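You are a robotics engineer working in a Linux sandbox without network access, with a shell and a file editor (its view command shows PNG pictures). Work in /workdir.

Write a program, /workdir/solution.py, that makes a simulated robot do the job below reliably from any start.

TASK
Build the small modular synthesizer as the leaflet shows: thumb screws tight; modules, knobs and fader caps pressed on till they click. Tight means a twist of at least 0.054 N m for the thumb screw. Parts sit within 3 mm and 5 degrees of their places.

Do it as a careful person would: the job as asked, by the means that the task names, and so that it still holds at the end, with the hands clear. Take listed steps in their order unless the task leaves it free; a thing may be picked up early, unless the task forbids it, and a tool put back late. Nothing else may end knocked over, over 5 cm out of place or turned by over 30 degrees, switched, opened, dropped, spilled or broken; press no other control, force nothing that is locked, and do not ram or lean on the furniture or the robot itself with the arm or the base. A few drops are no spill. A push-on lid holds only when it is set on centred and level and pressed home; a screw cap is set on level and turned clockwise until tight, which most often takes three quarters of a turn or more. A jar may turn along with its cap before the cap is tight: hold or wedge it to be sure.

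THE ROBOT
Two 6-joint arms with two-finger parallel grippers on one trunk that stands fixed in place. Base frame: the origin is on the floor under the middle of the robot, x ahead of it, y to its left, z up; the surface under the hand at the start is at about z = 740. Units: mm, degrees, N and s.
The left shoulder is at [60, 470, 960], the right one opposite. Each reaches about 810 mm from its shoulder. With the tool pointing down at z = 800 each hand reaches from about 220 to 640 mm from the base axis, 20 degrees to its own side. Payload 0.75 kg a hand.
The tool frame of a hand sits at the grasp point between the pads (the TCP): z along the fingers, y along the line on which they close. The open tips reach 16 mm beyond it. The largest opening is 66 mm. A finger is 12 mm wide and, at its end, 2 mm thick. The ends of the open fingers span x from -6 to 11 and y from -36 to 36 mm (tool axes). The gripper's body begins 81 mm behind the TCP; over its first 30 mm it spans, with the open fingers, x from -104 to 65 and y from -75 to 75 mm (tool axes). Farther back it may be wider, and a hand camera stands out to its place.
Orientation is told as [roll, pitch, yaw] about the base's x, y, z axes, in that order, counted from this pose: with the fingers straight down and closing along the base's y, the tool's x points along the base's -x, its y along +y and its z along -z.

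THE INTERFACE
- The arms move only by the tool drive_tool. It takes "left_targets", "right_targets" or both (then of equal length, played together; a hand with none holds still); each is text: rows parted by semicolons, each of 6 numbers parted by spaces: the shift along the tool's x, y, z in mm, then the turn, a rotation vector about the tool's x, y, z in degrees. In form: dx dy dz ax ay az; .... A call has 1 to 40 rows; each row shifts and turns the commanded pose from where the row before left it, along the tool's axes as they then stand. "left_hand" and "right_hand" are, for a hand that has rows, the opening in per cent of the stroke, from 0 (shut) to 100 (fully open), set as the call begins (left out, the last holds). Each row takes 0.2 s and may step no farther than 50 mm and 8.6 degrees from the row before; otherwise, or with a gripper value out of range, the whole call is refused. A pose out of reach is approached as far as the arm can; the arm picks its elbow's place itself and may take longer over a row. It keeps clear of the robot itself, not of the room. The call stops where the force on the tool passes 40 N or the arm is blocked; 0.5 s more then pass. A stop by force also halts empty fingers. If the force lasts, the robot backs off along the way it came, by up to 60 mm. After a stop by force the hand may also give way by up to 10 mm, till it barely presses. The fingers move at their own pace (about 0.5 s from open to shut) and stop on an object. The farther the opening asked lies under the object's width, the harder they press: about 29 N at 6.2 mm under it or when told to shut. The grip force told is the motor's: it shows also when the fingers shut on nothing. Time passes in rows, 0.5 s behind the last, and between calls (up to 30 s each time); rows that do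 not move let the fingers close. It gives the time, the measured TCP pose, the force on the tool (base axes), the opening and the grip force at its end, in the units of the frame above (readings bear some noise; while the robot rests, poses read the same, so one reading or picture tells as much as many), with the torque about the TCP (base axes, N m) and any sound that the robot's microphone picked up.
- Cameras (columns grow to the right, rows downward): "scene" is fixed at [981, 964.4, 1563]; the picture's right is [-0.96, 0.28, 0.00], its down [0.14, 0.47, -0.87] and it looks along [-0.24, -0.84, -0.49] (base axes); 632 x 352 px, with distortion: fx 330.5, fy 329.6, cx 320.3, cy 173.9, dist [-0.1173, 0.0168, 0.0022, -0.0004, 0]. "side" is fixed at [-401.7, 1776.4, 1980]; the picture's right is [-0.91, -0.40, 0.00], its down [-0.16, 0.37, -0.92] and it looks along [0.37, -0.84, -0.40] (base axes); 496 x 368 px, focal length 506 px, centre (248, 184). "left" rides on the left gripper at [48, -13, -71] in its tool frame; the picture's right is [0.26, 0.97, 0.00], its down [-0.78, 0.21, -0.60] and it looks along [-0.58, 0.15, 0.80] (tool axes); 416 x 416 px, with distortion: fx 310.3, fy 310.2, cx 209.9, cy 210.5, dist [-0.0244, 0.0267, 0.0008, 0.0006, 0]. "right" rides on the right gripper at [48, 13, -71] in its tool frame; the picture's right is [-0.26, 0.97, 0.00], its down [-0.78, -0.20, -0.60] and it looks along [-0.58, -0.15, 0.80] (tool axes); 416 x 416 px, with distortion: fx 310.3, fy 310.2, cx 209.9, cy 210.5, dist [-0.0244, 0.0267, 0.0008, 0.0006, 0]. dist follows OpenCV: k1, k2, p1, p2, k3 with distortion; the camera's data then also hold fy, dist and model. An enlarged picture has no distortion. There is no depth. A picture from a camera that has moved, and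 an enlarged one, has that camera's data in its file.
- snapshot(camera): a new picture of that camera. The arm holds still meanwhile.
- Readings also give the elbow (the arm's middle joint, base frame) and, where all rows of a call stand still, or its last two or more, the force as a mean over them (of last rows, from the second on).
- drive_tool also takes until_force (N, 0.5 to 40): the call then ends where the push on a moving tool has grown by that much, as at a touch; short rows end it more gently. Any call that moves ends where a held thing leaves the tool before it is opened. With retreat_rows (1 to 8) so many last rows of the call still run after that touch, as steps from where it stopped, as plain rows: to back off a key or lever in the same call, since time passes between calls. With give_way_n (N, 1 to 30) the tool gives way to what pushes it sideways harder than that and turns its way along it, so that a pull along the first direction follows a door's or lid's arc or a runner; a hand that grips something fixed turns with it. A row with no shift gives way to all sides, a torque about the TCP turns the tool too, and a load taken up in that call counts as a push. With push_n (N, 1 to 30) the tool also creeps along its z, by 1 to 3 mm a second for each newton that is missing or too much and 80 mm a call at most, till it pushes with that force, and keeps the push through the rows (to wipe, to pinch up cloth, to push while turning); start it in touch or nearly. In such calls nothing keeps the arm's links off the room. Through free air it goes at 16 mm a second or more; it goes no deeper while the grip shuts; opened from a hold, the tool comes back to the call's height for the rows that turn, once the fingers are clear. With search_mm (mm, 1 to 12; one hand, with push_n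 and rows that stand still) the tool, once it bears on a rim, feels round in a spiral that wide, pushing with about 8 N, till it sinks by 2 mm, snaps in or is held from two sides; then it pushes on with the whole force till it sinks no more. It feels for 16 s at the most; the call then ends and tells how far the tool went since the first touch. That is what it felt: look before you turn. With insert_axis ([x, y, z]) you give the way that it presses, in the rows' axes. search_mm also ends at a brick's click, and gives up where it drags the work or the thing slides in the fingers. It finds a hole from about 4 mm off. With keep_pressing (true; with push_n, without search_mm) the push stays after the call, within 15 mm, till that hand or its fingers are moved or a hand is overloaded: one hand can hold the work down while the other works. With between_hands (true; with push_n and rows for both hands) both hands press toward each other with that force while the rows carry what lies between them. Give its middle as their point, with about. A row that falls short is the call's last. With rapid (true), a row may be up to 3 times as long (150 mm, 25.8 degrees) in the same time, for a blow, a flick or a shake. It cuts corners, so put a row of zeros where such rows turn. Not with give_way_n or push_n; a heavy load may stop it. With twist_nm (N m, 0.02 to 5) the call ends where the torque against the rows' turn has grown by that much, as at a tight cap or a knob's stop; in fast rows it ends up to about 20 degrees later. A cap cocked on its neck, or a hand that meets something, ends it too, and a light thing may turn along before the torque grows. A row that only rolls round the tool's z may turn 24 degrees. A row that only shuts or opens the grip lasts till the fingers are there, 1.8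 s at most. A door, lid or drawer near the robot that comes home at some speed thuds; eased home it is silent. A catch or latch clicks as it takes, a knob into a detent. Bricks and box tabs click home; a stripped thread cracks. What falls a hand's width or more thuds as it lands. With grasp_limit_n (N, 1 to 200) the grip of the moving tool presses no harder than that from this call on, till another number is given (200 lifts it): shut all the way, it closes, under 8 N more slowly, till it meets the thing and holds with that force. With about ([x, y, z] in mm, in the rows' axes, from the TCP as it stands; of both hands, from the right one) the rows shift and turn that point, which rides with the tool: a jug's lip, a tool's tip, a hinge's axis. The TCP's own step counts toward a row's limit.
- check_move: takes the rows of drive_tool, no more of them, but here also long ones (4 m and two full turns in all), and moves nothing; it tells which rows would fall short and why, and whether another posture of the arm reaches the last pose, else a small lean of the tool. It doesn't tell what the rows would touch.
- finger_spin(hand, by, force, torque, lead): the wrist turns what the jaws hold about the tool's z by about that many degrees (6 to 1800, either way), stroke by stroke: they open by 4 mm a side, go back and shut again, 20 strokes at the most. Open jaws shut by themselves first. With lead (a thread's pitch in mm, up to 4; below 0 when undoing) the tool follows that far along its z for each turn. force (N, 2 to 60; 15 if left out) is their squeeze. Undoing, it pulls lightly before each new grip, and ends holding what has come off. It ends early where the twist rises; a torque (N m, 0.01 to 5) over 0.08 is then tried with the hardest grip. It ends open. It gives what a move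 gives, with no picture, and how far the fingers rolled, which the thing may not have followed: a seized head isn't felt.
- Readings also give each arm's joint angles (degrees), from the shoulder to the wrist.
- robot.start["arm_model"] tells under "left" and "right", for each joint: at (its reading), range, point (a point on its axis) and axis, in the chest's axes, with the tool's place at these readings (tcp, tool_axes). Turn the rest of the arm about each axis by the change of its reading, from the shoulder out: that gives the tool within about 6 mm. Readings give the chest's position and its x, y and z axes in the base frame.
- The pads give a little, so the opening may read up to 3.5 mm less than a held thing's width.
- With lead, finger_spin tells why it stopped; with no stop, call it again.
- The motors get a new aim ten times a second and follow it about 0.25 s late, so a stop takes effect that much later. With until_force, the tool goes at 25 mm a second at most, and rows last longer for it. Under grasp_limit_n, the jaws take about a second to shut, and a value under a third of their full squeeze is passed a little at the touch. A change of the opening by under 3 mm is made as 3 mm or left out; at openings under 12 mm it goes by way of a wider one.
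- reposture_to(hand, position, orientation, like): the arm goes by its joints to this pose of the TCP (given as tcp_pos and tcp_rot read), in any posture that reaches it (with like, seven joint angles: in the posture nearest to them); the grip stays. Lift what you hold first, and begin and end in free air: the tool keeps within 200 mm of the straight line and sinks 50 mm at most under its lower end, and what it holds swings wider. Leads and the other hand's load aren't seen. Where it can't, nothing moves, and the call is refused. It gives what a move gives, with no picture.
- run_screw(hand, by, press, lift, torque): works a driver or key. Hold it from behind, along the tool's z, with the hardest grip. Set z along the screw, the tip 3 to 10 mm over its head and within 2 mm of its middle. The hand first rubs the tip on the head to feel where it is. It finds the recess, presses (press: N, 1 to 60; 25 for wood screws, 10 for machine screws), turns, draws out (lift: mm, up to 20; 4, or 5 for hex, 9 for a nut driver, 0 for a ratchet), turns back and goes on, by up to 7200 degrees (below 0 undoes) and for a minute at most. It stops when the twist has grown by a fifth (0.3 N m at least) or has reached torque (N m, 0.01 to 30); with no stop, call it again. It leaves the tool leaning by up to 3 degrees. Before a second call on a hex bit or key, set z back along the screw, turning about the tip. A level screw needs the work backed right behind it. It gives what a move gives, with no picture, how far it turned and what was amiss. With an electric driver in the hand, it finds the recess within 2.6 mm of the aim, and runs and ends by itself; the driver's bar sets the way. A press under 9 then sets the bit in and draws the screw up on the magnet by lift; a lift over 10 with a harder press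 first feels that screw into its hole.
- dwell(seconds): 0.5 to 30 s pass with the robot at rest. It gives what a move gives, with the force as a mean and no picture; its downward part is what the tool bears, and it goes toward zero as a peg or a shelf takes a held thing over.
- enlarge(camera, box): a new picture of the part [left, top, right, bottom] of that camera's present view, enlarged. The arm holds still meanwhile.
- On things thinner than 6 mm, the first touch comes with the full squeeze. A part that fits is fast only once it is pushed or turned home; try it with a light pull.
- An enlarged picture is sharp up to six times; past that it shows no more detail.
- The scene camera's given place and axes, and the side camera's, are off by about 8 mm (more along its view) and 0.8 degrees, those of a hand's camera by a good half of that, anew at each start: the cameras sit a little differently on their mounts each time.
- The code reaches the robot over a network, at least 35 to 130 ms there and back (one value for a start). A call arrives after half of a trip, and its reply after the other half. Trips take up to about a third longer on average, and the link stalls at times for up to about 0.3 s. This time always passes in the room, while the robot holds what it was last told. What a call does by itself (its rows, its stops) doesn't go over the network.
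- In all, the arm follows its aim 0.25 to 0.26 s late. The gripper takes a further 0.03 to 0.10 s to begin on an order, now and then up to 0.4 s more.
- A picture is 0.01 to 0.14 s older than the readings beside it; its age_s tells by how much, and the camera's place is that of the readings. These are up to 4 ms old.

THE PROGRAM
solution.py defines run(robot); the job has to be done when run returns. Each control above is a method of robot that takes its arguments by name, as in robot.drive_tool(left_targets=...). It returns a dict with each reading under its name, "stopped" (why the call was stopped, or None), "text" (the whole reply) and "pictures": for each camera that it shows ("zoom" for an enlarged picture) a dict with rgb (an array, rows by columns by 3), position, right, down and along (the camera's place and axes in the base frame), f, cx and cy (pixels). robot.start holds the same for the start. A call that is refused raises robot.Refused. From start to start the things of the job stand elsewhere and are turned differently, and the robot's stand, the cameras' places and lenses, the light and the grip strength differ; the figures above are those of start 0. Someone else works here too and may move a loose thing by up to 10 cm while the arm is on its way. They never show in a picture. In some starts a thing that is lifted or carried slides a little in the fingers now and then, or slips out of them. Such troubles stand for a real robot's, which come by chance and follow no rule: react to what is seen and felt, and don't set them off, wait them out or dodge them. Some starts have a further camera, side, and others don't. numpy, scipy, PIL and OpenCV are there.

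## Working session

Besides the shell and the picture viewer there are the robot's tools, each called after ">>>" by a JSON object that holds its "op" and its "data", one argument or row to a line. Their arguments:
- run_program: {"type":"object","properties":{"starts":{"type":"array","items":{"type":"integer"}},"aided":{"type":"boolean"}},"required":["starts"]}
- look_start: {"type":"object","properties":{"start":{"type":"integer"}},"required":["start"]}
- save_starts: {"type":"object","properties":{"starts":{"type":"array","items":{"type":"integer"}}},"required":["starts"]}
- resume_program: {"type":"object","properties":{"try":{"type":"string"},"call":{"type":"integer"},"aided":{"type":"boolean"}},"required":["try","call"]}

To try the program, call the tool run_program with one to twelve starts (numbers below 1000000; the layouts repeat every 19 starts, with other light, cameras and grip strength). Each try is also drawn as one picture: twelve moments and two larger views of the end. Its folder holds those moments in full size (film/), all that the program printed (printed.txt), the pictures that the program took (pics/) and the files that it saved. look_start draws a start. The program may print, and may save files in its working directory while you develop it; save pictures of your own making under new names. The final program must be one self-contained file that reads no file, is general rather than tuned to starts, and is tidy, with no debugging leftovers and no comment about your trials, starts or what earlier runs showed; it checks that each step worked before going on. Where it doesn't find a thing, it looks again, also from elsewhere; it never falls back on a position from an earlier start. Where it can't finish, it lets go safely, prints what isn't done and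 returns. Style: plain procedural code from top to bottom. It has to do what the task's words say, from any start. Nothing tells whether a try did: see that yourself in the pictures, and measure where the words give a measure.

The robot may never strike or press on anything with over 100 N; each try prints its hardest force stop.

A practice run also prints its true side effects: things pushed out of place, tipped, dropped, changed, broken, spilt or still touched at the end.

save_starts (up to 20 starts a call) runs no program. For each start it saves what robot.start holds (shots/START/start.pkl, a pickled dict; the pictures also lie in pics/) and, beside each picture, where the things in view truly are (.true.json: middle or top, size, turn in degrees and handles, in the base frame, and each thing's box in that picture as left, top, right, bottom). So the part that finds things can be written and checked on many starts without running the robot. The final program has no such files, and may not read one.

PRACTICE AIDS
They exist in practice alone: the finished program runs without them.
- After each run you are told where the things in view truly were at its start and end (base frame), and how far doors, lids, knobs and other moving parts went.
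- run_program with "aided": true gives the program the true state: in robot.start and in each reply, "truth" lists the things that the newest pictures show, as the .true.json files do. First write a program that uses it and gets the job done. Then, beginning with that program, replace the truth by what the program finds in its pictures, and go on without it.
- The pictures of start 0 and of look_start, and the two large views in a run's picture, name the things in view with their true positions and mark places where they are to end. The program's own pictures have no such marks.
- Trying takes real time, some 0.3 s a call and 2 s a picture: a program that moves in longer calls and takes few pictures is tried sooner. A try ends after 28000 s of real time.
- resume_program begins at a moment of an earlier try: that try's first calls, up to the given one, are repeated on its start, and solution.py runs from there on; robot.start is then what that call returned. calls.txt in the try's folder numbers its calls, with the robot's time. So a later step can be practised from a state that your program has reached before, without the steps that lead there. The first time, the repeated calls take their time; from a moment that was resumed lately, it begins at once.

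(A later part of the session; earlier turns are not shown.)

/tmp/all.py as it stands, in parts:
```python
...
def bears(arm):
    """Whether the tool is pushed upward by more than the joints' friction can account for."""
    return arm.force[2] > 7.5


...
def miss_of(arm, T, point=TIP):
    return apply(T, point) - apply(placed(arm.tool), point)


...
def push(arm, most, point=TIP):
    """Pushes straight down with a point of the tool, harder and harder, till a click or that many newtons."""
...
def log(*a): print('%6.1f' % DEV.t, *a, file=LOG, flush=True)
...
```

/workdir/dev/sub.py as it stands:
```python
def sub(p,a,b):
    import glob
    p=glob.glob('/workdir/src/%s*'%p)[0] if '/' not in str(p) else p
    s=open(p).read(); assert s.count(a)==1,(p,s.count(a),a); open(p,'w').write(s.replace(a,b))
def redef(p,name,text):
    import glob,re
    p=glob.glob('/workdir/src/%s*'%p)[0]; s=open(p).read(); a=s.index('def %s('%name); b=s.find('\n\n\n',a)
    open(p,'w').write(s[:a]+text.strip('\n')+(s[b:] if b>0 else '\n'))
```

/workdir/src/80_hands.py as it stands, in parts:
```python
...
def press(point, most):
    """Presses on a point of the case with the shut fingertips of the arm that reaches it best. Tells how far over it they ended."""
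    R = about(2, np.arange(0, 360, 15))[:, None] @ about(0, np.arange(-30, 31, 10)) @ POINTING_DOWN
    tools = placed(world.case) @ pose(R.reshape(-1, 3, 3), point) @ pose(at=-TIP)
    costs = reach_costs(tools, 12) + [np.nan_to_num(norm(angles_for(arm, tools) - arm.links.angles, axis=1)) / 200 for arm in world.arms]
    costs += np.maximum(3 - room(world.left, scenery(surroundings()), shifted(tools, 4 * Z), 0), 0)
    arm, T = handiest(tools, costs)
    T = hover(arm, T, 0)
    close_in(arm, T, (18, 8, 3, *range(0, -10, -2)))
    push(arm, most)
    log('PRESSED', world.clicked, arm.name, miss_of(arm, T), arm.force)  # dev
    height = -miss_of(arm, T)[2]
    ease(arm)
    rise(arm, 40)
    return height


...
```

```bash
cd /workdir && cat src/65_survey*
```

```text
# ---------------------------------------------------------------- looking round the table

OVERVIEW = 380.0  # distance of the camera for a wide view


def slanted(bearing, lean=30):
    return about(2, bearing) @ about(1, lean) @ Z


def look(arm, point, distance=OVERVIEW, direction=Z, size=None):
    """Aims the camera, takes a picture and updates the model from it."""
    park(other_arm(arm))
    aim_camera(arm, point, distance, direction)
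    view = picture(arm) if size is None else picture(arm, point, size)
    observe(view)
    log_view(view, 'look')  # dev
    return frozen(view)


def table_spots(arm):
    """Points whose wide views cover an arm's half of the table."""
    return [np.array([x, y * arm.out, TABLE_TOP]) for x, y in ((450, 250), (320, 330), (570, 330), (320, 120), (520, 60), (430, 470))]


def silhouettes(views):
    """A view of the fingers alone, dark on bright: in the mean of several views all else is warmer in colour."""
    red, _, blue = np.moveaxis(np.mean([view.rgb for view in views], 0) + 12, -1, 0)
    warmth = red - blue * np.percentile(red / blue, 10)
    rgb = 40 + warmth[..., None] / np.percentile(warmth, 70) * PAINT['table']
    return Record(**{**vars(views[0]), 'rgb': np.float32(rgb), 'fingers': {}})


def fit_fingers(arm, blends):
    """Fits the camera's place on the hand to views of the fingers at known openings. Tells how well they match."""
    saved, fits = belief(), []
    for depth in range(-22, 25, 2):
        restore(saved)
        shifts, scores, supports = np.insert(grid(*[np.arange(-14, 14.1, 0.5)] * 2).reshape(-1, 2), 2, depth, 1), 0, []
        for view, width in blends:
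            set_fingers(arm, width)
            view.camera = placed(arm.camera)
            edges, light = visible_edges(view, [world.table, *arm.fingers], arm.fingers), view.rgb[..., 0].clip(40, 110)
            points = edges.point - (shifts @ view.camera[:3, :3].T)[:, None]
            scores = scores + sum(s * colours_at(light, project(view, points + 0.6 * s * edges.across)).mean(1) for s in SIGNS)
        arm.camera.pose = arm.camera.pose @ pose(at=shifts[scores.argmax()])
        for view, width in blends:
            set_fingers(arm, width)
            fit(view, arm.fingers, 12, things=[world.table, *arm.fingers])
            supports += [finger.support or 0 for finger in arm.fingers]
        fits.append((np.mean(supports), belief()))
    support, best = max(fits, key=lambda one: one[0])
    restore(best)
    log('fingers', arm.name, ''.join('%d' % (9.9 * one[0]) for one in fits), arm.camera.pose[:3, 3])  # dev
    return support


def learn_fingers(arm):
    """Finds how the camera sits on the hand, from the fingers at two openings. Gives some wide views of the table's middle."""
    wide, narrow = [], []
    for x, y in ((330, 400), (420, 250), (300, 150), (450, 60), (330, -20), (470, -30)):
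        aim_camera(arm, np.array([x, y * arm.out, TABLE_TOP]), OVERVIEW)
        wide.append((picture(arm), arm.width))
        set_grip(arm, 20)
        narrow.append((picture(arm), arm.width))
    if fit_fingers(arm, [(silhouettes(views), np.mean(widths)) for views, widths in (zip(*narrow), zip(*wide))]) < 0.7:
        raise Mishap('the fingers are not made out')
    set_fingers(arm, narrow[-1][1])
    return [frozen(view) for view, _ in wide[3:]]


def learn_joints(arm):
    """Finds the errors of an arm's readings from views of the case from several sides."""
    supports = []
    for along, distance, bearing, lean in ((0, 380, 0, 0), (0, 330, 180, 30), (-40, 280, 90, 35), (40, 280, 135, 15), (-80, 240, -90, 10)):
        aim_camera(arm, apply(placed(world.case), (along * arm.out, 0, 30)), distance, slanted(bearing * arm.out, lean))
        view = picture(arm)
        fit(view, landmarks(), 10, picture_shift(view))
        log_view(view, 'joints')  # dev
        supports.append(world.case.support or 0)
    return min(supports) > 0.6


def find_case(arm, views):
    """Finds the case with an arm whose errors aren't known yet, and learns them on it."""
    case, middle = world.case, np.array([430, 0, TABLE_TOP])
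    for view in views:
        for options in sightings(evidence(view, case), case, middle, 300, 2)[:1]:
            saved = belief()
            aim_camera(arm, apply(options[0], 30 * Z), OVERVIEW + 40)
            near = picture(arm)
            clues = evidence(frozen(near), case)
            options = sum(sightings(clues, case, options[0][:3, 3], 120, 2), options[:1])
            put(case, best_pose(case, [clues], options).pose, leeway(case, 80))
            fit(near, [case], 8)
            if learn_joints(arm):
                return True
            restore(saved)
            case.known = False
    return False


def shows_colour(thing, all_clues, T):
    """Whether a knob's coloured top shows in one of the views."""
    for clues in all_clues:
        pixels, paint = outline(clues, thing, T, 2)
        top = paint == clues.key
        if top.sum() > 0.08 * len(top) and looked_up(clues.maps, clues.key, pixels[top]) > 0.15:
            return True
    return False


def shows_holes(all_clues, T):
    """Above or below 0 as the views show dowel holes, or none, in the underside of a cheek at T."""
    score, patch = 0, np.insert(grid(np.arange(-3.5, 4), np.arange(-4, 5)).reshape(-1, 2), 2, -23, 1)
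    for view in (clues.view for clues in all_clues):
        if -T[:3, 2] @ unit(view.camera[:3, 3] - apply(T, -23 * Z)) > 0.2:
            pixels = project(view, apply(T, np.array([patch + y * Y for y in (-45, 45, -25, 0, 25)])))
            light = np.log(colours_at(view.rgb, pixels).mean(-1) + 12).min(1)
            score += np.clip(np.median(light[2:]) - light[:2].max(), 0, 0.3) - 0.15
    log('holes', heading(T[:3, 2]).round(), round(score, 2))  # dev
    return score


def credible(thing, all_clues, best, plainly):
    """Whether a fit is good enough. A screw isn't sunk in anything, and around a small part on the table there is wood, not a mat."""
    point, circle = best.pose[:3, 3], about(2, FINE)[:, :, 0] * np.reshape((20, 24, 28), (3, 1, 1))
    strange = np.mean([colours_at(clues.strange, project(clues.view, point + circle @ clues.view.camera[:3, :3].T)) for clues in all_clues])
    on_mat = extent(thing) < 30 and point[2] < TABLE_TOP + 13 and strange > 0.3
    sunk = thing.family == 'screw' and clearance(all_clues[0].scene, point) < 3.5
    needed = 0.58 if plainly else {'screw': 0.45, 'board': 0.35}.get(thing.family, 0.52)
    return not on_mat and not sunk and best.area > 0.08 and best.support > needed


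def examine(arm, thing, T, plainly=False):
    """Looks closely, from two or three sides, for the thing near pose T, and takes it to be there if it fits."""
    size, point, all_clues, options = extent(thing), T[:3, 3], [], [T]
    thing.known, thing.missed, bearing = False, False, heading(arm.shoulder[:3, 3] - point)
    sides = [slanted(bearing + 60, 25), slanted(bearing - 60, 30)]
    for side in sides:
        all_clues.append(evidence(look(arm, point, max(200 + size, 2.2 * size), side, 30 + 3.2 * size), thing))
        options += sum(sightings(all_clues[-1], thing, point, 10 + size / 2, 1), [])
        if len(all_clues) < 2:
            continue
        best = best_pose(thing, all_clues, options)
        if not credible(thing, all_clues, best, plainly):
            return False
        rivals = [other for other in world.things
                  if other.family == thing.family == 'knob' and other.name != thing.name and not other.known and other.seat is None]
        if abs(best.pose[2, 2]) < 0.7 and len(sides) < 4 and max(best.pose[:3, 2] @ one for one in sides) < 0.45:
            sides.append(slanted(heading(best.pose[:3, 2]), 45))
            options = [best.pose]
        elif thing.family == 'cheek':
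            put(thing, max(best.pose @ pose(about(0, (0, 180))), key=lambda T: shows_holes(all_clues, T)), leeway(thing, 1.5))
        elif not rivals or shows_colour(thing, all_clues, best.pose):
            put(thing, best.pose, leeway(thing, 0.7 + size / 100))
    return thing.known


def find(arm, thing, views, plainly=False, first=()):
    """Searches for a thing in the wide views at hand, then in new ones, which are added to them.
    With plainly, it only tries the first views and what clearly shows in them."""
    spots, tried = [*first, *table_spots(arm)], []
    for k in range(2 if plainly else 2 * len(spots)):
        spot = spots[k % len(spots)]
        if k == len(views):
            views.append(look(arm, spot, OVERVIEW, slanted(100 * k, 25 * (k >= len(spots)))))
        if thing.family not in FURNISHINGS:
            find_moved()
        clues = evidence(views[k], thing)
        for options in sightings(clues, thing, spot, 240)[:2]:
            point = options[0][:3, 3]
            if plainly and thing.family == 'knob' and not shows_colour(thing, [clues], options[0]):
                continue
            taken = any(norm(point - placed(other)[:3, 3]) < 9 for other in known_things() if extent(other) < 30)
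            if point[0] > world.edge and not taken and all(norm(point - other) > extent(thing) for other in tried):
                tried.append(point)
                if examine(arm, thing, options[0], plainly):
                    return True
    return False


def nearest_arm(point):
    return min(world.arms, key=lambda arm: norm(arm.shoulder[:3, 3] - point))


def find_again(thing):
    """Looks for a thing where it was last, then around there, then on all of the table."""
    T = placed(thing)
    arm = nearest_arm(T[:3, 3])
    last = [T[:3, 3]] if T[0, 3] > world.edge else []
    return (last and examine(arm, thing, T)) or find(arm, thing, [], first=last) or find(other_arm(arm), thing, [])


def find_moved():
    """Looks for the furnishings that were missed at their places. What stood on one is taken to have gone along."""
    for base in [thing for thing in world.things if thing.family in FURNISHINGS and thing.missed]:
        outer = base.shape['corners'][0].max(0)[:2]
        load = [thing for thing in known_things([world.table]) if thing.parent is None and thing.family not in FURNISHINGS
                and np.all(abs((inv(placed(base)) @ placed(thing))[:2, 3]) < outer)]
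        for thing in load:
            put(thing, placed(thing), 0, base)
        found = find_again(base)
        log('FOUND AGAIN', found, where(base))  # dev
        for thing in load:
            put(thing, placed(thing), leeway(thing, 1.5))
        base.known, base.missed = True, base is world.case and not found
    if world.case.missed:
        raise Mishap('the case is lost')


def find_table_edge(views):
    """The table's near edge is where, with nothing on it, its top sharply ends against the darker floor.
    The robot's own beam makes such a line too, but a nearer one."""
    trials, ys, scores = grid(np.arange(130, 400, 2.0), np.arange(-0.06, 0.061, 0.006)).reshape(-1, 2), np.arange(-350, 351, 10), 0
    lines = np.stack(np.broadcast_arrays(trials[:, :1] + trials[:, 1:] * ys, ys, TABLE_TOP), -1)
    for view in views:
        scene, light = scene_of(known_things(), view), np.log(cv2.blur(view.rgb.mean(-1), (3, 3)) + 12)
        first = rendered(view, scene, grid(np.arange(0, view.size[0], 4), np.arange(0, view.size[1], 4)))[1]
        bare = cv2.resize(cv2.erode(np.float32(scene['paint'][first] == PAINTS.index('table')), np.ones((5, 5))), tuple(view.size))
        inner, outer = (project(view, lines + 4 * s * X) for s in (1, -1))
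        contrast = np.clip((colours_at(light, inner) - colours_at(light, outer)) / 0.2 - 0.5, 0, 1) * in_picture(view, outer)
        scores = scores + np.sum(contrast * (colours_at(bare * likeness(view)[PAINTS.index('table')], inner) > 0.3), 1)
    farthest = trials[scores >= 0.55 * scores.max(), 0].max()
    middle, slant = trials[np.argmax(scores * (trials[:, 0] > farthest - 15))]
    world.edge = max(middle + 200 * abs(slant), NEAREST)
    log('edge', middle, round(slant, 3), scores.max(), scores[abs(trials[:, 0] - middle) > 25].max())  # dev
    return scores.max() > 15


def find_leaflet(views):
    """The leaflet only has to be kept clear of. Around it all is warmer in colour or darker."""
    border = np.r_[np.linspace((-200, -96, 1), (200, -96, 1), 24), *(np.linspace((210 * s, -91, 10), (210 * s, 30, 250), 12) for s in SIGNS)]
    outward = np.repeat([-Y, -X, X], [24, 12, 12], 0)
    best = np.array([720.0, 0, -90])
    for stride in (1, 0.3):
        trials = best + stride * np.array(list(itertools.product(range(-90, 91, 10), range(-200, 201, 20), range(-24, 25, 3))))
        poses, scores = pose(about(2, trials[:, 2]), trials * [1, 1, 0] + TABLE_TOP * Z), 0
        for view in views:
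            pixels = [project(view, apply(poses, border + s * 11 * stride * outward)) for s in (1, -1)]
            change = np.subtract(*(colours_at(np.log(cv2.blur(view.rgb, (3, 3)) + 12), side) for side in pixels))
            contrast = np.maximum((change[..., 0] - change[..., 2]) / 0.12 * (change[..., 2] < 0.3), -change[..., 2] / 0.8)
            scores = scores + np.mean(np.clip(contrast, 0, 1) * in_picture(view, pixels[0]), 1)
        best = trials[scores.argmax()]
    put(new_thing('leaflet'), poses[scores.argmax()], 0)
    log('leaflet', best, scores.max())  # dev
    return scores.max() > 0.8


def find_holder(arm):
    """The holder is under those modules that lie level and in line."""
    holder = new_thing('holder')
    poses = np.array([placed(thing) for thing in known_things() if thing.family == 'module'] or [pose()])
    T = poses[np.argmin(cdist(poses[:, :3, 3], poses[:, :3, 3]).sum(1))]
    T = pose(about(2, heading(T[:3, 0])), (*T[:2, 3], TABLE_TOP))
    if not examine(arm, holder, T):
        put(holder, T, leeway(holder, 5))


def survey():
    """Learns the arms' errors and finds every thing."""
    left, right = world.left, world.right
    world.case = new_thing('case')
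    park(right)
    if not find_case(left, learn_fingers(left)):
        raise Mishap('the case is not found')
    if not find_leaflet([look(left, np.array([600, y, TABLE_TOP]), 480, slanted(180, 30)) for y in (-100, 130)]):
        raise Mishap('the leaflet is not found')
    views = []
    for colour in MODULES:
        find(left, new_thing(colour + ' module'), views)
    find_holder(left)
    park(left)
    learn_fingers(right)
    if not learn_joints(right):
        raise Mishap('the two arms see the case at different places')
    views = []
    if not find(right, new_thing('board'), views):
        raise Mishap('the board is not found')
    if not find_table_edge([look(right, np.array([260, y, TABLE_TOP]), OVERVIEW, slanted(0, 10)) for y in (-150, 0)]):
        raise Mishap("the table's edge is not found")
    knobs = [colour + ' knob' for colour in MODULES if colour != 'green' for _ in MODULES[colour][2]]
    parts = [new_thing(kind) for kind in ['cheek'] * 2 + knobs + ['cap'] * 2 + ['screw'] * 5]
    for plainly in (True, False):
        for part in parts:
            if not part.known:
                find(right, part, views, plainly and extent(part) < 30)
```

```bash
cd /workdir; grep -a "out of reach, appr" runs/032_start97/log.txt | head -1 | cut -c90-700; grep -ac "out of reach, appr" runs/03[12]_*/log.txt | grep -v ":0"; cat src/50_motion*
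```

```text
13.] w 11.2 28.2 right hand out of reach, approached as far as the arm can: row 1 (row 1: the arm would meet the robot's body; short by 6.0 mm and 1.0 degrees)
runs/031_start76/log.txt:4
runs/031_start87/log.txt:5
runs/032_start108/log.txt:1
runs/032_start109/log.txt:6
runs/032_start97/log.txt:14
# ---------------------------------------------------------------- driving the arms
# arm.aim holds the joint angles of the commanded pose. Friction lets a joint trail its aim: by
# TRAIL[1] when it moves the positive way and by TRAIL[0] the other way.

TRAIL = np.array([[-0.1, -1.0, -0.3, -0.08, -0.12, -0.1], [0.1, 0.3, 0.15, 0.08, 0.08, 0.1]])
STIFFNESS = np.array([0.75, 4.6, 4.0, 1.4, 0.65, 0.2])  # N m for each degree
STROKE = 66.0
TIP = np.array([3.2, 0, 16.3])  # the middle of the fingertips, in the tool's axes
PADS = TIP - 4 * Z


def read_pose(reply, side):
    roll, pitch, yaw = reply[side + '_tcp_rot']
    return pose(about(2, yaw) @ about(1, pitch) @ about(0, roll) @ POINTING_DOWN, reply[side + '_tcp_pos'])


def new_arm(side, start):
    out = 1 if side == 'left' else -1
    arm = Record(name=side, out=out, shoulder=pose(at=(60, 470 * out, 960)), signs=np.array([-out, 1, 1, -out, 1, -out]),
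                 holds=None, aim=None)
    picture = arm.lens = start['pictures'][side]
    axes = Rotation.from_matrix(np.c_[picture['right'], picture['down'], picture['along']]).as_matrix()
    arm.base = new_frame('base', None, arm.shoulder, (5, 4, 3, 0.3, 0.3, 0))
    arm.links = new_frame('links', arm.base, pose(), (0.7, 0.7, 0.7, 2, 2, 3), angles=np.zeros(6))
    arm.links.offsets = np.zeros(6)
    arm.tool = new_frame('tool', arm.links, pose(), 0)
    arm.camera = new_frame('camera', arm.tool, inv(read_pose(start, side)) @ pose(axes, picture['position']), (4, 3, 5, 0.5, 0.5, 0.5))
    arm.fingers = [new_thing(f'{s} finger') for s in SIGNS]
    for finger in arm.fingers:
        put(finger, pose(), 0, arm.tool)
    world.arms.append(arm)
    return arm


def set_fingers(arm, width):
    arm.width = width
    for s, finger in zip(SIGNS, arm.fingers):
        finger.pose = pose(at=(0, s * width / 2, 0))


def take_readings(reply):
    """Sets both arms' links and fingers from a reply. The error of the last posture fades as an arm moves."""
    for arm in world.arms:
        q = np.delete(reply[arm.name + '_joint angles'], 2) * arm.signs
        effect = jacobian(q) / np.repeat([4, 1.2], 3)[:, None]
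        miss = step_between(arm.shoulder @ linkage(q)[0], read_pose(reply, arm.name)) / np.repeat([4, 1.2], 3)
        q = q + np.linalg.solve(effect.T @ effect + np.eye(6), effect.T @ miss)
        kept = np.exp(-norm(q - arm.links.angles) / 25)
        arm.tool.pose = nudged(pose(), kept * step_between(pose(), arm.tool.pose))
        world.doubt[arm.tool.slot] *= kept
        world.doubt[:, arm.tool.slot] *= kept
        loosen(arm.tool, np.sqrt(1 - kept ** 2) * np.repeat([0.4, 0.12], 3))
        arm.links.angles, arm.links.pose = q, linkage(q + arm.links.offsets)[0]
        set_fingers(arm, reply[arm.name + '_gripper_width'])
        arm.force = np.array(reply.get(arm.name + '_mean force', reply[arm.name + '_ft_force']))
        if arm.aim is None:
            arm.aim = q


def begin(robot):
    world.robot, world.frames, world.things, world.arms, world.doubt = robot, [], [], [], np.zeros((0, 0))
    world.table, world.edge, world.work_poses = new_thing('table'), NEAREST, {}
    put(world.table, pose(at=TABLE_TOP * Z), 0)
    world.left, world.right = new_arm('left', robot.start), new_arm('right', robot.start)
    take_readings(robot.dwell(seconds=0.5))


def rows_of(arm, aims):
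    path = linkage(np.array([arm.aim, *aims]))[0]
    steps = inv(path[:-1]) @ path[1:]
    return [' '.join(f'{value:.3f}' for value in row) for row in np.c_[steps[:, :3, 3], turn_of(steps)]]


def lost_hold(arm):
    """Whether the fingers have shut on nothing. A screw's stud is too thin to tell."""
    return arm.holds is not None and arm.width < min(2, arm.holds.width - 4)


def drive(arm, aims, opening=None, **options):
    """Commands a row for each set of joint angles, and the opening in mm. A stop that wasn't asked for is a mishap."""
    rows = rows_of(arm, aims)
    if opening is not None:
        options[arm.name + '_hand'] = float(np.clip(100 * opening / STROKE, 0, 100))
    for first in range(0, len(rows), 40):
        reply = world.robot.drive_tool(**{arm.name + '_targets': '; '.join(rows[first:first + 40])}, **options)
        take_readings(reply)
        log_reply(arm, reply, aims[-1], len(rows))  # dev
        world.clicked |= any(sound in str(reply.get('heard')) for sound in ('snap', 'click'))
        if reply['stopped']:
            break
    arm.aim = arm.links.angles if reply['stopped'] else np.array(aims[-1])
    if lost_hold(arm):
        raise Mishap(f'the {arm.holds.name} slipped out of the fingers')
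    if reply['stopped'] and 'twist_nm' not in options:
        raise Mishap(reply['stopped'])
    return reply


def set_grip(arm, opening):
    drive(arm, [arm.aim] * 2, opening)


def relax(arm):
    """In free air no joint is farther from its aim than friction allows: a greater gap is a drift of the aim."""
    arm.aim = arm.links.angles + np.clip(arm.aim - arm.links.angles, *TRAIL)


def spaced(corners, stride=42):
    """Joint angles along the lines between corners, close enough together to be rows."""
    rows = []
    for a, b in zip(corners, corners[1:]):
        path = linkage(np.linspace(a, b, 13))[0]
        steps = inv(path[:-1]) @ path[1:]
        count = 12 * max(norm(steps[:, :3, 3], axis=1).max() / stride, norm(turn_of(steps), axis=1).max() / min(8.2, stride / 3))
        rows.extend(np.linspace(a, b, int(count) + 2)[1:])
    return rows


def follow(arm, corners, opening=None, stride=42):
    """Moves through sets of joint angles, aiming past each by as much as the joints will trail."""
    ways = np.diff([arm.links.angles, *corners], axis=0)
    aims = corners + TRAIL.mean(0) + 0.8 * np.ptp(TRAIL, axis=0) * np.clip(ways / 0.2, -1, 1)
    reply = drive(arm, spaced([arm.aim, *aims], stride), opening)
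    relax(arm)
    return reply


def bears(arm):
    """Whether the tool is pushed upward by more than the joints' friction can account for."""
    return arm.force[2] > 7.5


def nudge(arm, T, point=TIP):
    """One small step that brings a point of the tool toward where the pose T has it.
    The large joints move in jerks, so each of them is only used where that pays."""
    q, weights = arm.links.angles, np.array([1, 1, 0.8, 0.7, 0.7, 1])
    miss = step_between(placed(arm.tool) @ pose(at=point), T @ pose(at=point)) * weights
    effect, choices = jacobian(q + arm.links.offsets, point) * weights[:, None], []
    for large in itertools.product((0, 1), repeat=3):
        used = effect * (*large, 1, 1, 1)
        step = np.linalg.solve(used.T @ used + 0.05 * np.eye(6), used.T @ miss)
        choices.append((np.sum((used @ step - miss) ** 2) + np.sum((0.13 * used) ** 2), step))
    step = min(choices, key=lambda choice: choice[0])[1]
    aim = np.where(abs(step) > 0.05, q + step + np.where(step > 0, TRAIL[1], TRAIL[0]), 0.85 * arm.aim + 0.15 * q)
    reply = drive(arm, [*spaced([arm.aim, aim], 12), aim])
    if not bears(arm):
        arm.aim = arm.aim + np.sign(step) * ((arm.links.angles - q) * np.sign(step) > 0.08) * (abs(step) > 0.05)
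        relax(arm)
    return reply


def miss_of(arm, T, point=TIP):
    return apply(T, point) - apply(placed(arm.tool), point)


def creep(arm, T, tolerance=0.6, point=TIP, tries=8):
    """Nudges till a point of the tool is where the pose T has it; its height matters less."""
    for _ in range(tries):
        if norm(miss_of(arm, T, point) * [1, 1, 0.4]) < tolerance and norm(step_between(placed(arm.tool), T)[3:]) < 2.2:
            return
        nudge(arm, T, point)
```

```bash
cd /workdir && for r in 031_start76 031_start87 032_start108 032_start109; do echo == $r; grep -a -A2 "out of reach, appr" runs/$r/log.txt | grep -av " view \| yaw " | sed 's/hand out of reach, approached as far as the arm can//' | cut -c1-220 | head -9; done; grep -a -A3 "^2265.4" runs/032_start97/log.txt | cut -c1-110; grep -a "^2254.8    . r" runs/032_start97/log.txt; grep -n "def log_reply" -A10 solution.py
```

```text
== 031_start76
2267.6    . r 2 [ 267.7 -227.3  763.7] lag [-0.    2.21 -0.03 -2.46 -1.6   2.81] F [ 0. -0.  4.] w 24.1 0.1 right : row 1 (row 1: the arm would meet the robot's body; short by 10.0 mm and 0.0 degrees)
2268.6    . r 2 [ 267.7 -227.3  763.7] lag [-0.01  2.21 -0.03 -2.46 -1.59  2.8 ] F [-1. -1.  4.] w 24.1 0.1 right : row 1 (row 1: the arm would meet the robot's body; short by 9.0 mm and 0.0 degrees)
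2269.4    . r 2 [ 267.7 -227.4  763.6] lag [-0.    2.2  -0.03 -2.49 -1.59  2.84] F [-0. -1.  4.] w 24.1 0.0 right : row 1 (row 1: the arm would meet the robot's body; short by 10.0 mm and 0.0 degrees)
2270.3    . r 2 [ 267.7 -227.4  763.6] lag [-0.    2.2  -0.03 -2.49 -1.61  2.83] F [-0. -1.  4.] w 24.1 0.1 right : row 1 (row 1: the arm would meet the robot's body; short by 9.0 mm and 0.0 degrees)
2271.5    . r 2 [ 267.7 -227.4  763.3] lag [-0.01  0.22 -0.01  0.01 -0.11 -0.1 ] F [-1. -2.  6.] w 15.4 32.8
2271.5 GRIP red knob 15.4 18 [ 1.1   0.35 -9.13]
== 031_start87
1961.7    . r 2 [ 259.3 -189.8  771.3] lag [ 0.05  1.62 -0.12 -1.1  -1.81  1.28] F [ 0. -1.  4.] w 23.8 0.0 right : row 1 (row 1: the arm would meet the robot's body; short by 8.0 mm and 0.0 degrees)
1962.5    . r 3 [ 259.5 -189.6  771. ] lag [ 0.05  3.11 -0.09 -1.89 -3.01  2.36] F [-1. -1.  4.] w 23.8 0.0 right : row 1 (row 1: the arm would meet the robot's body; short by 8.0 mm and 0.0 degrees)
1963.3    . r 3 [ 259.5 -189.6  770.9] lag [ 0.04  3.1  -0.07 -1.87 -2.99  2.34] F [-2. -0.  4.] w 23.8 0.0 right : row 1 (row 1: the arm would meet the robot's body; short by 9.0 mm and 0.0 degrees)
1964.2    . r 3 [ 259.4 -189.6  770.9] lag [ 0.03  3.1  -0.07 -1.88 -2.99  2.33] F [-0. -1.  4.] w 23.8 0.1 right : row 1 (row 1: the arm would meet the robot's body; short by 9.0 mm and 0.0 degrees)
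1965.0    . r 3 [ 259.4 -189.6  770.9] lag [ 0.01  3.09 -0.06 -1.87 -2.98  2.38] F [ 0. -1.  4.] w 23.8 0.1 right : row 1 (row 1: the arm would meet the robot's body; short by 8.0 mm and 0.0 degrees)
1966.3    . r 2 [ 259.4 -189.6  770.9] lag [ 0.01  0.3  -0.06 -0.08 -0.12  0.1 ] F [-1. -2.  3.] w 0.0 20.7
1966.3 GRIP red knob 0.0 18 [  0.99   2.33 -16.36]
== 032_start108
2442.8    . l 26 [250.2  62.2 776.9] lag [-0.14  1.43  0.01 -2.72  0.6   2.83] F [-1. -0.  3.] w 17.3 32.6 left : row 26 (row 26: the arm would meet the robot's body; short by 8.0 mm and 0.0 degrees)
== 032_start109
1295.7    . r 2 [ 249.6 -136.5  747.7] lag [-0.    0.8  -0.27  0.07 -0.66 -0.18] F [0. 3. 3.] w 2.0 31.0 right : row 1 (row 1: the arm would meet the robot's body; short by 4.0 mm and 0.0 degrees)
1296.5    . r 2 [ 249.5 -136.5  747.7] lag [-0.01  1.13 -0.24  0.05 -1.01 -0.09] F [-0.  1.  3.] w 2.0 31.1 right : row 1 (row 1: the arm would meet the robot's body; short by 6.0 mm and 0.0 degrees)
1297.2    . r 2 [ 249.5 -136.7  747.6] lag [-0.    1.45 -0.2   0.06 -1.38 -0.08] F [1. 1. 3.] w 2.0 31.3 right : row 1 (row 1: the arm would meet the robot's body; short by 9.0 mm and 0.0 degrees)
1298.0    . r 2 [ 249.5 -136.8  747.3] lag [-0.    1.75 -0.17 -0.14 -1.73  0.18] F [1. 1. 3.] w 2.0 31.0 right : row 1 (row 1: the arm would meet the robot's body; short by 11.0 mm and 0.0 degrees)
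1298.8    . r 3 [ 249.3 -136.9  747.4] lag [-0.01  2.11 -0.16 -0.17 -2.07  0.22] F [-0.  1.  3.] w 2.0 30.6 right : row 1 (row 1: the arm would meet the robot's body; short by 6.0 mm and 0.0 degrees)
1299.5    . r 3 [ 249.2 -137.   747.2] lag [-0.01  2.46 -0.22 -0.23 -2.34  0.3 ] F [1. 1. 2.] w 2.0 31.3 right : row 1 (row 1: the arm would meet the robot's body; short by 8.0 mm and 0.0 degrees)
1299.5 LAID [-0.39 -0.79  4.73 -0.45 -0.37 -0.05]
1300.7    . r 2 [ 249.2 -137.   747.1] lag [-0.01  0.29 -0.22 -0.08 -0.11  0.1 ] F [-1. -2.  2.] w 16.0 0.1
2265.4    . r 3 [353.1 -45.3 798.5] lag [-0.01  6.29  3.34  3.85 -4.13  0.27] F [-4. -6. 12.] w 11.2 28.2 righ
2266.4    . r 2 [367.7 -26.4 858.6] lag [-0.53  3.82  3.18  3.06 -3.42  0.58] F [ 1. -0. -5.] w 11.2 28.4
2267.6    . r 2 [367.6 -26.5 859.9] lag [-0.21  0.31  0.28  0.19 -0.53  0.1 ] F [ 0. -1. -5.] w 25.2 0.2
2269.3    . r 6 [368.2 -24.  921.9] lag [-0.16  0.18 -0.21  0.61 -0.07 -0.53] F [ 0.  2. -5.] w 25.2 0.1
2254.8    . r 2 [353.3 -45.3 798.5] lag [ 0.03  0.86 -0.05  0.04 -0.4   0.35] F [-4. -2. 10.] w 11.2 27.9
2118:def log_reply(arm, r, aim, rows):
2119-    DEV.t = r['time']; DEV.reply = r
2120-    extra = [l for l in r['text'].split('\n') if not l.startswith(('left_', 'right_', 'time', 'stops so', 'chest', 'head', 'left joints', 'right joints'))]
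2121-    log('   .', arm.name[0], rows, apply(placed(arm.tool), TIP).round(1), 'lag', (aim - arm.links.angles), 'F', arm.force.round(0), 'w', arm.width, r[arm.name + '_grip_force'], *extra)
2122-def draw(view, text=''):
2123-    im = cv2.resize(np.clip(view.rgb, 0, 255).astype(np.uint8), (624, 624), interpolation=cv2.INTER_CUBIC)[..., ::-1].copy(); z = 624 / view.size[0]
2124-    if hasattr(view, 'edges'):
2125-        for u, f in zip(project(view, view.edges.point) * 0 + view.edges.pixel, view.found):
2126-            cv2.circle(im, tuple(np.round(((u + .5) * z - .5) * 16).astype(int)), 14, (0, 255, 0) if f else (255, 0, 255), -1, cv2.LINE_AA, 4)
2127-    cv2.putText(im, text, (4, 616), 0, .6, (0, 255, 255), 1, cv2.LINE_AA)
2128-    return im
```

```bash
cd /workdir && python3 - <<'E'
exec(open('dev/sub.py').read())
sub('50',"""        if reply['stopped']:
            break
    arm.aim = arm.links.angles if reply['stopped'] else np.array(aims[-1])
""","""        cut_short = reply['stopped'] or 'out of reach' in reply['text']
        if cut_short:
            break
    if not cut_short:
        arm.aim = np.array(aims[-1])
    elif reply['stopped'] or not bears(arm):
        arm.aim = arm.links.angles
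""")
E
grep -ah "PRESSED" runs/032_*/log.txt runs/031_*/log.txt | tr -d '[]' | awk '{printf "%s %.1f\n",$3,$7}' | sort -k1,1 -k2,2n | awk '{a[$1]=a[$1]" "$2} END{for(k in a) print k":"a[k]}' | cut -c1-1200;  grep -ah "PRESSED True" runs/032_*/log.txt runs/031_*/log.txt | tr -d '[]' | awk '{printf "%.0f\n",$10}' | sort -n | uniq -c | tr '\n' ' '
```

```text
True: -1.6 -1.5 -1.5 -1.4 -1.3 -1.3 -1.3 -1.3 -1.2 -1.2 -1.2 -1.1 -1.1 -1.1 -1.1 -1.0 -1.0 -1.0 -1.0 -1.0 -1.0 -0.9 -0.9 -0.9 -0.9 -0.9 -0.9 -0.9 -0.9 -0.8 -0.8 -0.8 -0.8 -0.8 -0.8 -0.8 -0.8 -0.8 -0.8 -0.8 -0.8 -0.8 -0.8 -0.8 -0.7 -0.7 -0.7 -0.7 -0.7 -0.7 -0.7 -0.7 -0.7 -0.7 -0.7 -0.6 -0.6 -0.6 -0.6 -0.6 -0.6 -0.6 -0.6 -0.6 -0.6 -0.6 -0.6 -0.6 -0.6 -0.6 -0.6 -0.6 -0.6 -0.6 -0.5 -0.5 -0.5 -0.5 -0.5 -0.5 -0.5 -0.5 -0.5 -0.5 -0.4 -0.4 -0.4 -0.4 -0.4 -0.4 -0.4 -0.4 -0.4 -0.4 -0.4 -0.3 -0.3 -0.3 -0.3 -0.3 -0.3 -0.3 -0.3 -0.3 -0.3 -0.3 -0.3 -0.3 -0.2 -0.2 -0.2 -0.2 -0.2 -0.2 -0.2 -0.2 -0.2 -0.2 -0.2 -0.2 -0.2 -0.1 -0.1 -0.1 -0.1 -0.1 -0.1 -0.1 -0.1 -0.1 -0.1 -0.1 -0.1 -0.1 -0.1 -0.1 -0.1 -0.1 -0.1 -0.1 -0.1 -0.1 -0.0 -0.0 -0.0 -0.0 -0.0 0.0 0.0 0.0 0.0 0.1 0.1 0.1 0.1 0.1 0.1 0.1 0.1 0.1 0.1 0.1 0.1 0.1 0.2 0.2 0.2 0.2 0.2 0.2 0.2 0.2 0.2 0.2 0.2 0.2 0.2 0.2 0.3 0.3 0.3 0.3 0.3 0.4 0.4 0.4 0.5 0.5 0.6 0.6 0.6 0.6 0.6 0.6 0.9
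False: -7.1 -7.0 -6.8 -6.3 -6.2 -6.0 -1.8 -1.3 -1.2 -1.2 -1.1 -1.1 -1.0 -0.9 -0.9 -0.8 -0.8 -0.7 -0.7 -0.6 -0.6 -0.6 -0.5 -0.5 -0.4 -0.4 -0.4 -0.4 -0.4 -0.4 -0.4 -0.3 -0.3 -0.3 -0.3 -0.3 -0.3 -0.3 -0.3 -0.2 -0.2 -0.1 -0.1 -0.1 -0.1 -0.0 0.0 0.1 0.1 0.1 0.1 0.1 0.4 0.5 0.5 3.2 3.3 3.7
      1 10       1 12       1 13       5 14       5 15       8 16      10 17      19 18      20 19      24 20      37 21      21 22      18 23      16 24       5 25       2 26       2 27 
```

```bash
cd /workdir && python3 - <<'E'
exec(open('dev/sub.py').read())
sub('80',"""    push(arm, most)
    log('PRESSED'""","""    if miss_of(arm, T)[2] < 2.2:  # else there is nothing to press on
        push(arm, most)
    log('PRESSED'""")
E
sed -n '230,1300p' runs/032_start112/log.txt | grep -a "PECK\|MISHAP\|plan \|fits\|LAID\|GRIP\|STEP\|FOUND\|LEFT" | cut -c1-200 | head -60
```

```text
 354.1 GRIP cheek 15.2 16 [-0.45  0.05 -0.5 ]
 370.8 PECK cheek [0. 0. 0.] [ 0.23 -0.47 15.11  1.05 -0.44 -0.09] [-9. -7. 10.]
 384.2 PECK cheek [0. 0. 0.] [ 0.19  0.68 16.27 -0.81  1.3   0.14] [-3. -6. 10.]
 397.6 PECK cheek [0. 0. 0.] [ 0.59  0.5  15.11 -0.02  0.67  0.05] [-4. -4.  9.]
 409.2 PECK cheek [0.02 2.04 0.  ] [ 0.44  2.85 14.92  0.31  0.33 -0.23] [-7. -8. 10.]
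 424.2 PECK cheek [-0.65 -1.82  0.  ] [ 0.08 -1.12 14.96 -0.79  1.31 -0.06] [-6. -8. 11.]
 438.0 PECK cheek [1.11 0.46 0.  ] [ 1.51  0.32 15.45 -0.05  0.02 -0.21] [-2. -4.  8.]
 451.3 PECK cheek [-1.07  1.54  0.  ] [ 0.58  1.84 15.67 -0.4   1.1  -0.16] [-11. -15.   8.]
 465.1 PECK cheek [ 0.44 -3.2   0.  ] [-0.33 -2.73 15.2   0.03 -0.45 -0.16] [-4. -5. 17.]
 476.6 PECK cheek [0.57 3.51 0.  ] [-0.5   3.96 15.1   0.85  0.78  0.21] [-6. -5. 14.]
 487.5 PECK cheek [-1.48 -2.02  0.  ] [-1.14 -1.95 15.28  0.26  0.69  0.03] [-6. -6.  9.]
 502.1 PECK cheek [ 1.78 -0.79  0.  ] [ 1.98 -1.01 14.78  0.02  0.72  0.01] [-9. -7. 12.]
 503.4 MISHAP the cheek doesn't go in
 515.0 LAID [ 1.12  2.41  4.19 -0.04 -1.45 -0.1 ]
 518.8 STEP 0 cheek
 524.9 fits cheek s0.83 a0.48 [ 218. -113.  748.] tilt 90 hz -3 hx 138 | s0.26 a0.23 [ 171. -134.  747.] tilt 90 hz 90 hx 100
 529.9 fits cheek s0.89 a0.45 [ 218. -113.  748.] tilt 90 hz -3 hx 123 | s0.40 a0.23 [174. -64. 748.] tilt 90 hz 88 hx -131
 529.9 plan cheek [ 218.4 -113.2  748.4] yaw 122.8 tilt 89.7 cost 17.9 checks 2475 r [ 218. -113.  748.] lean 8/8 op 4 > r [250.   0. 748.] lean 0/0 op 13 > l [250.   0. 748.] lean 30/0 op 13 > l [ 25
 567.1 GRIP cheek 46.6 46 [0.52 0.58 1.29]
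 574.0 LAID [ 0.09 -0.29  3.6   0.06 -0.82 -0.07]
 578.2 plan cheek [249.5   1.  748.6] yaw -98.3 tilt 90.2 cost 10.2 checks 71 l [249.   1. 749.] lean 41/0 op 13 > l [250.   0. 810.] lean 50/-0 op 13 > r [250.   0. 810.] lean 50/-0 op 13 > r [250.  
 598.2 GRIP cheek 45.1 46 [ 0.32  0.79 -0.8 ]
 611.5 LAID [ 1.06 -1.82  0.94 -0.36 -0.25  0.93]
 615.7 plan cheek [251.6  -1.6 809.7] yaw -119.4 tilt 89.9 cost 4.1 checks 29 r [252.  -2. 810.] lean 50/0 op 13 > r [250.   0. 763.] lean 40/0 op 13 > r [250.   0. 763.] lean 0/0 op 13 > r [ 392. -14
 630.5 GRIP cheek 15.2 16 [-0.59 -0.74  0.34]
 643.3 LAID [ 0.77  0.85 -0.04  0.36  0.18 -0.29]
 647.5 plan cheek [249.9   1.1 764.2] yaw 29.6 tilt 1.2 cost 0.1 checks 9 r [250.   1. 764.] lean 1/1 op 13 > r [ 391. -148.  771.] lean 0/-0 op 13
 660.5 GRIP cheek 15.2 16 [ 0.12 -0.64 -0.13]
 685.9 PECK cheek [0. 0. 0.] [-0.58 -0.21 -0.68  0.01 -0.28  0.12] [-4. -6. 11.]
 690.3 LEFT cheek [ 0.13 -0.12  0.36  0.07  0.15 -0.03] False
 702.2 STEP 1 cheek
 702.2 plan cheek [ 560.  -287.7  748.1] yaw -154.1 tilt 90.3 cost 10.5 checks 378 r [ 560. -288.  748.] lean 50/0 op 7 > r [ 250. -105.  810.] lean 40/0 op 13 > r [ 250. -105.  810.] lean 50/-0 op 13
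 718.1 GRIP cheek 45.1 46 [0.36 0.3  0.64]
 730.8 LAID [ 0.12 -0.94  0.01 -0.09 -0.02  0.93]
 734.6 plan cheek [ 250.9 -106.1  809.8] yaw 91.0 tilt 90.4 cost 4.1 checks 11 r [ 251. -106.  810.] lean 50/0 op 13 > r [265.  90. 763.] lean 40/0 op 13 > l [265.  90. 763.] lean 0/0 op 13 > l [427. 
 744.6 fits cheek s0.22 a0.33 [197. -96. 756.] tilt 93 hz 83 hx -157 | s0.12 a0.32 [ 153. -120.  748.] tilt 90 hz 163 hx -128
 755.7 fits cheek s0.27 a0.31 [ 197. -100.  747.] tilt 90 hz 86 hx -123 | s0.14 a0.32 [ 120. -122.  748.] tilt 90 hz 3 hx -168
 767.4 fits cheek s0.48 a0.08 [ 660. -410.  748.] tilt 90 hz 0 hx 149 | s0.24 a0.09 [ 666. -369.  748.] tilt 90 hz 172 hx 129
 779.4 fits cheek s0.47 a0.13 [ 661. -332.  738.] tilt 89 hz -0 hx -60 | s0.28 a0.09 [ 709. -316.  743.] tilt 91 hz 90 hx -165
 807.5 fits cheek s0.32 a0.21 [197. -99. 748.] tilt 90 hz 83 hx -20 | s0.16 a0.22 [167. -59. 761.] tilt 1 hz 60 hx 5
 820.3 fits cheek s0.35 a-0.18 [ 394. -137.  757.] tilt 90 hz 83 hx 134
 874.6 fits cheek s0.28 a-0.19 [363.  59. 756.] tilt 90 hz -5 hx 106
 881.4 fits cheek s0.14 a-0.20 [352.   6. 748.] tilt 93 hz 3 hx -149 | s0.23 a-0.25 [354. -45. 756.] tilt 90 hz -9 hx 32
 895.7 fits cheek s0.38 a-0.13 [374. 669. 821.] tilt 84 hz 2 hx 92 | s0.10 a-0.17 [376. 652. 751.] tilt 88 hz 126 hx 132
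 902.9 fits cheek s0.12 a-0.26 [476. 684. 748.] tilt 90 hz 97 hx 180 | s0.09 a-0.26 [436. 652. 748.] tilt 90 hz 35 hx 139
 902.9 MISHAP no cheek is found
 905.6 STEP 1 cheek
 915.8 fits cheek s0.22 a0.30 [197. -94. 753.] tilt 90 hz 82 hx 162 | s0.09 a0.30 [ 152. -117.  748.] tilt 90 hz 152 hx 114
 926.2 fits cheek s0.26 a0.31 [ 199. -100.  748.] tilt 90 hz 86 hx -99 | s0.11 a0.32 [ 119. -122.  748.] tilt 90 hz 4 hx 153
 937.9 fits cheek s0.54 a0.13 [ 658. -356.  756.] tilt 91 hz 1 hx 100 | s0.47 a0.10 [ 660. -400.  748.] tilt 90 hz 0 hx -134
 942.1 fits cheek s0.44 a0.09 [ 660. -344.  747.] tilt 90 hz -0 hx -138 | s0.14 a0.07 [ 708. -331.  748.] tilt 90 hz 72 hx -63
 962.1 fits cheek s0.30 a0.10 [ 662. -363.  745.] tilt 90 hz -1 hx 69 | s0.29 a0.10 [ 674. -341.  751.] tilt 105 hz 10 hx -169
 982.3 fits cheek s0.35 a0.26 [153. -60. 749.] tilt 90 hz 0 hx 99 | s0.24 a0.20 [190. -97. 748.] tilt 90 hz 83 hx 26
 995.0 fits cheek s0.62 a-0.16 [ 393. -133.  747.] tilt 81 hz 83 hx 78
1049.7 fits cheek s0.25 a-0.18 [347. -76. 756.] tilt 90 hz -6 hx -6 | s0.19 a-0.35 [360. -37. 748.] tilt 93 hz 165 hx -78
1056.6 fits cheek s0.20 a-0.25 [351. -45. 756.] tilt 90 hz 165 hx 41 | s0.26 a-0.41 [369.  41. 756.] tilt 90 hz 1 hx 15
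1071.2 fits cheek s0.04 a-0.13 [372. 655. 748.] tilt 90 hz 125 hx 160 | s0.31 a-0.14 [382. 666. 810.] tilt 89 hz 0 hx 90
1071.2 MISHAP no cheek is found
1074.0 STEP 1 cheek
1084.1 fits cheek s0.28 a0.31 [203. -96. 755.] tilt 92 hz 85 hx -176 | s0.11 a0.31 [ 149. -120.  748.] tilt 90 hz 156 hx -95
```

```bash
cd /workdir; grep -a "holes\|edge" runs/032_start112/log.txt | head -12 | cut -c1-100; dev/seg 032_start112 729 746 "xxxx" 170 | sed 's/lag \[[^]]*\]//; s/-\?1_finger:[0-9.]*//g'; awk '$1>1386 && $1<1700' runs/032_start112/log.txt | grep -a "fits\|plan \|PECK\|STEP" | cut -c1-150 | head -16
```

```text
 148.5 edge 170.0 -0.006 53.0 6.9393888
 158.2 holes 173.0 0
 158.2 holes -7.0 0.3
 165.7 holes 113.0 0
 165.7 holes -67.0 -0.3
 529.9 holes -3.0 -0.15
 529.9 holes 177.0 0.3
1523.5 holes 90.0 0
1523.5 holes -90.0 0.3
 729.8 . r 2 [ 249.7 -108.9 809.1]  F [2. 3. 6.] w 45.1 32.8
 730.8 . r 2 [ 250.2 -108.5 809. ]  F [-2. -4. 12.] w 45.1 33.1
 730.8 LAID [ 0.12 -0.94 0.01 -0.09 -0.02 0.93]
 732.0 . r 2 [ 250.3 -108.4 808.9]  F [-1. 0. 4.] w 45.1 33.4
 733.0 . r 2 [ 250.9 -108. 808.3]  F [-1. -0. 2.] w 59.2 0.0
 734.6 . r 5 [ 251.4 -107.7 852.2]  F [ 1. 1. -6.] w 59.2 0.2
 734.6 view 155 watch     case:0.87 board:0.90 cheek:0.98 blue_knob:0.80 white_knob:0.28 screw:0.79 screw:0.56
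 734.6 cheek [ 250.9 -106.1 810.1] yaw 91.0 tilt 90.4 in tool [-28.33 2.34 31.24] [-0.02 -1. 0.02]
 734.6 plan cheek [ 250.9 -106.1 809.8] yaw 91.0 tilt 90.4 cost 4.1 checks 11 r [ 251. -106. 810.] lean 50/0 op 13 > r [265. 90. 763.] lean 40/0 op 13 > l [265. 90. 763.]
 738.9 . r 12 [ 243.5 -107. 858.6]  F [12. 8. -5.] w 45.1 32.7
 738.9 REFIT cheek False 0.6 [0. 0. 0. 0. 0. 0.]
 738.9 view 156 watch     case:0.96 cheek:0.07 white_knob:0.55
 738.9 cheek [ 250.9 -106.1 809.8] yaw -89.0 tilt 90.4 in tool [-41.89 -0.35 26.16] [-0.65 -0. -0.76]
 741.5 . r 5 [ 290.5 -180.7 968.9]  F [10. 4. -2.] w 65.9 0.1
 741.5 view 157 look     case:0.84 board:0.67 white_knob:0.61 screw:0.85
 744.6 . r 9 [ 173.2 -108.1 972.6]  F [-0. 3. -3.] w 65.9 0.2
 744.6 view 158 look     case:0.93 board:0.84 blue_knob:0.93 blue_knob:0.77 white_knob:0.52 cap:0.82 screw:0.79 scre
 744.6 fits cheek s0.22 a0.33 [197. -96. 756.] tilt 93 hz 83 hx -157 | s0.12 a0.32 [ 153. -120. 748.] tilt 90 hz 163 hx -128
1386.2 fits cheek s0.42 a-0.09 [383. 671. 822.] tilt 89 hz 0 hx 90 | s0.07 a-0.12 [370. 662. 748.] tilt 90 hz 146 hx -120
1388.8 STEP 1 cheek
1398.9 fits cheek s0.24 a0.29 [204. -94. 748.] tilt 90 hz 82 hx -5 | s0.08 a0.29 [ 150. -119.  748.] tilt 90 hz 160 hx 57
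1410.1 fits cheek s0.26 a0.34 [ 204. -101.  748.] tilt 90 hz 86 hx -86 | s0.11 a0.30 [ 114. -109.  748.] tilt 90 hz 8 hx 79
1421.9 fits cheek s0.57 a0.13 [ 659. -351.  748.] tilt 90 hz 0 hx 62 | s0.49 a0.10 [ 659. -396.  748.] tilt 90 hz 0 hx 165
1425.9 fits cheek s0.42 a0.10 [ 659. -345.  748.] tilt 90 hz 0 hx 131 | s0.27 a0.08 [ 706. -321.  748.] tilt 90 hz 89 hx -60
1445.4 fits cheek s0.47 a0.11 [ 662. -360.  742.] tilt 81 hz 0 hx -12 | s0.22 a0.06 [ 712. -331.  747.] tilt 90 hz 66 hx -76
1518.9 fits cheek s0.64 a0.50 [ 236. -109.  747.] tilt 90 hz 90 hx -5 | s0.46 a0.35 [ 273. -109.  747.] tilt 90 hz 90 hx -60
1523.5 fits cheek s0.66 a0.51 [ 236. -109.  747.] tilt 90 hz 90 hx -20 | s0.35 a0.25 [239. -92. 767.] tilt 2 hz -82 hx 90
1523.5 plan cheek [ 236.  -108.6  748.5] yaw -20.1 tilt 89.8 cost 11.3 checks 219 r [ 236. -109.  748.] lean 20/-0 op 13 > r [250.   0. 810.] lean 70/
1558.9 plan cheek [249.9   0.9 809.7] yaw 119.8 tilt 90.1 cost 4.1 checks 18 l [250.   1. 810.] lean 40/0 op 13 > l [265.  90. 763.] lean 50/0 op 13 >
1596.1 plan cheek [266.   87.9 763.1] yaw 120.3 tilt 0.5 cost 0.1 checks 10 l [266.  88. 763.] lean 0/0 op 13 > l [426. 132. 771.] lean 0/-0 op 13
1633.3 PECK cheek [0. 0. 0.] [ 0.48 -0.42 -0.82 -0.15 -0.97  0.1 ] [-5.  4. 10.]
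1649.2 STEP 2 red module
```

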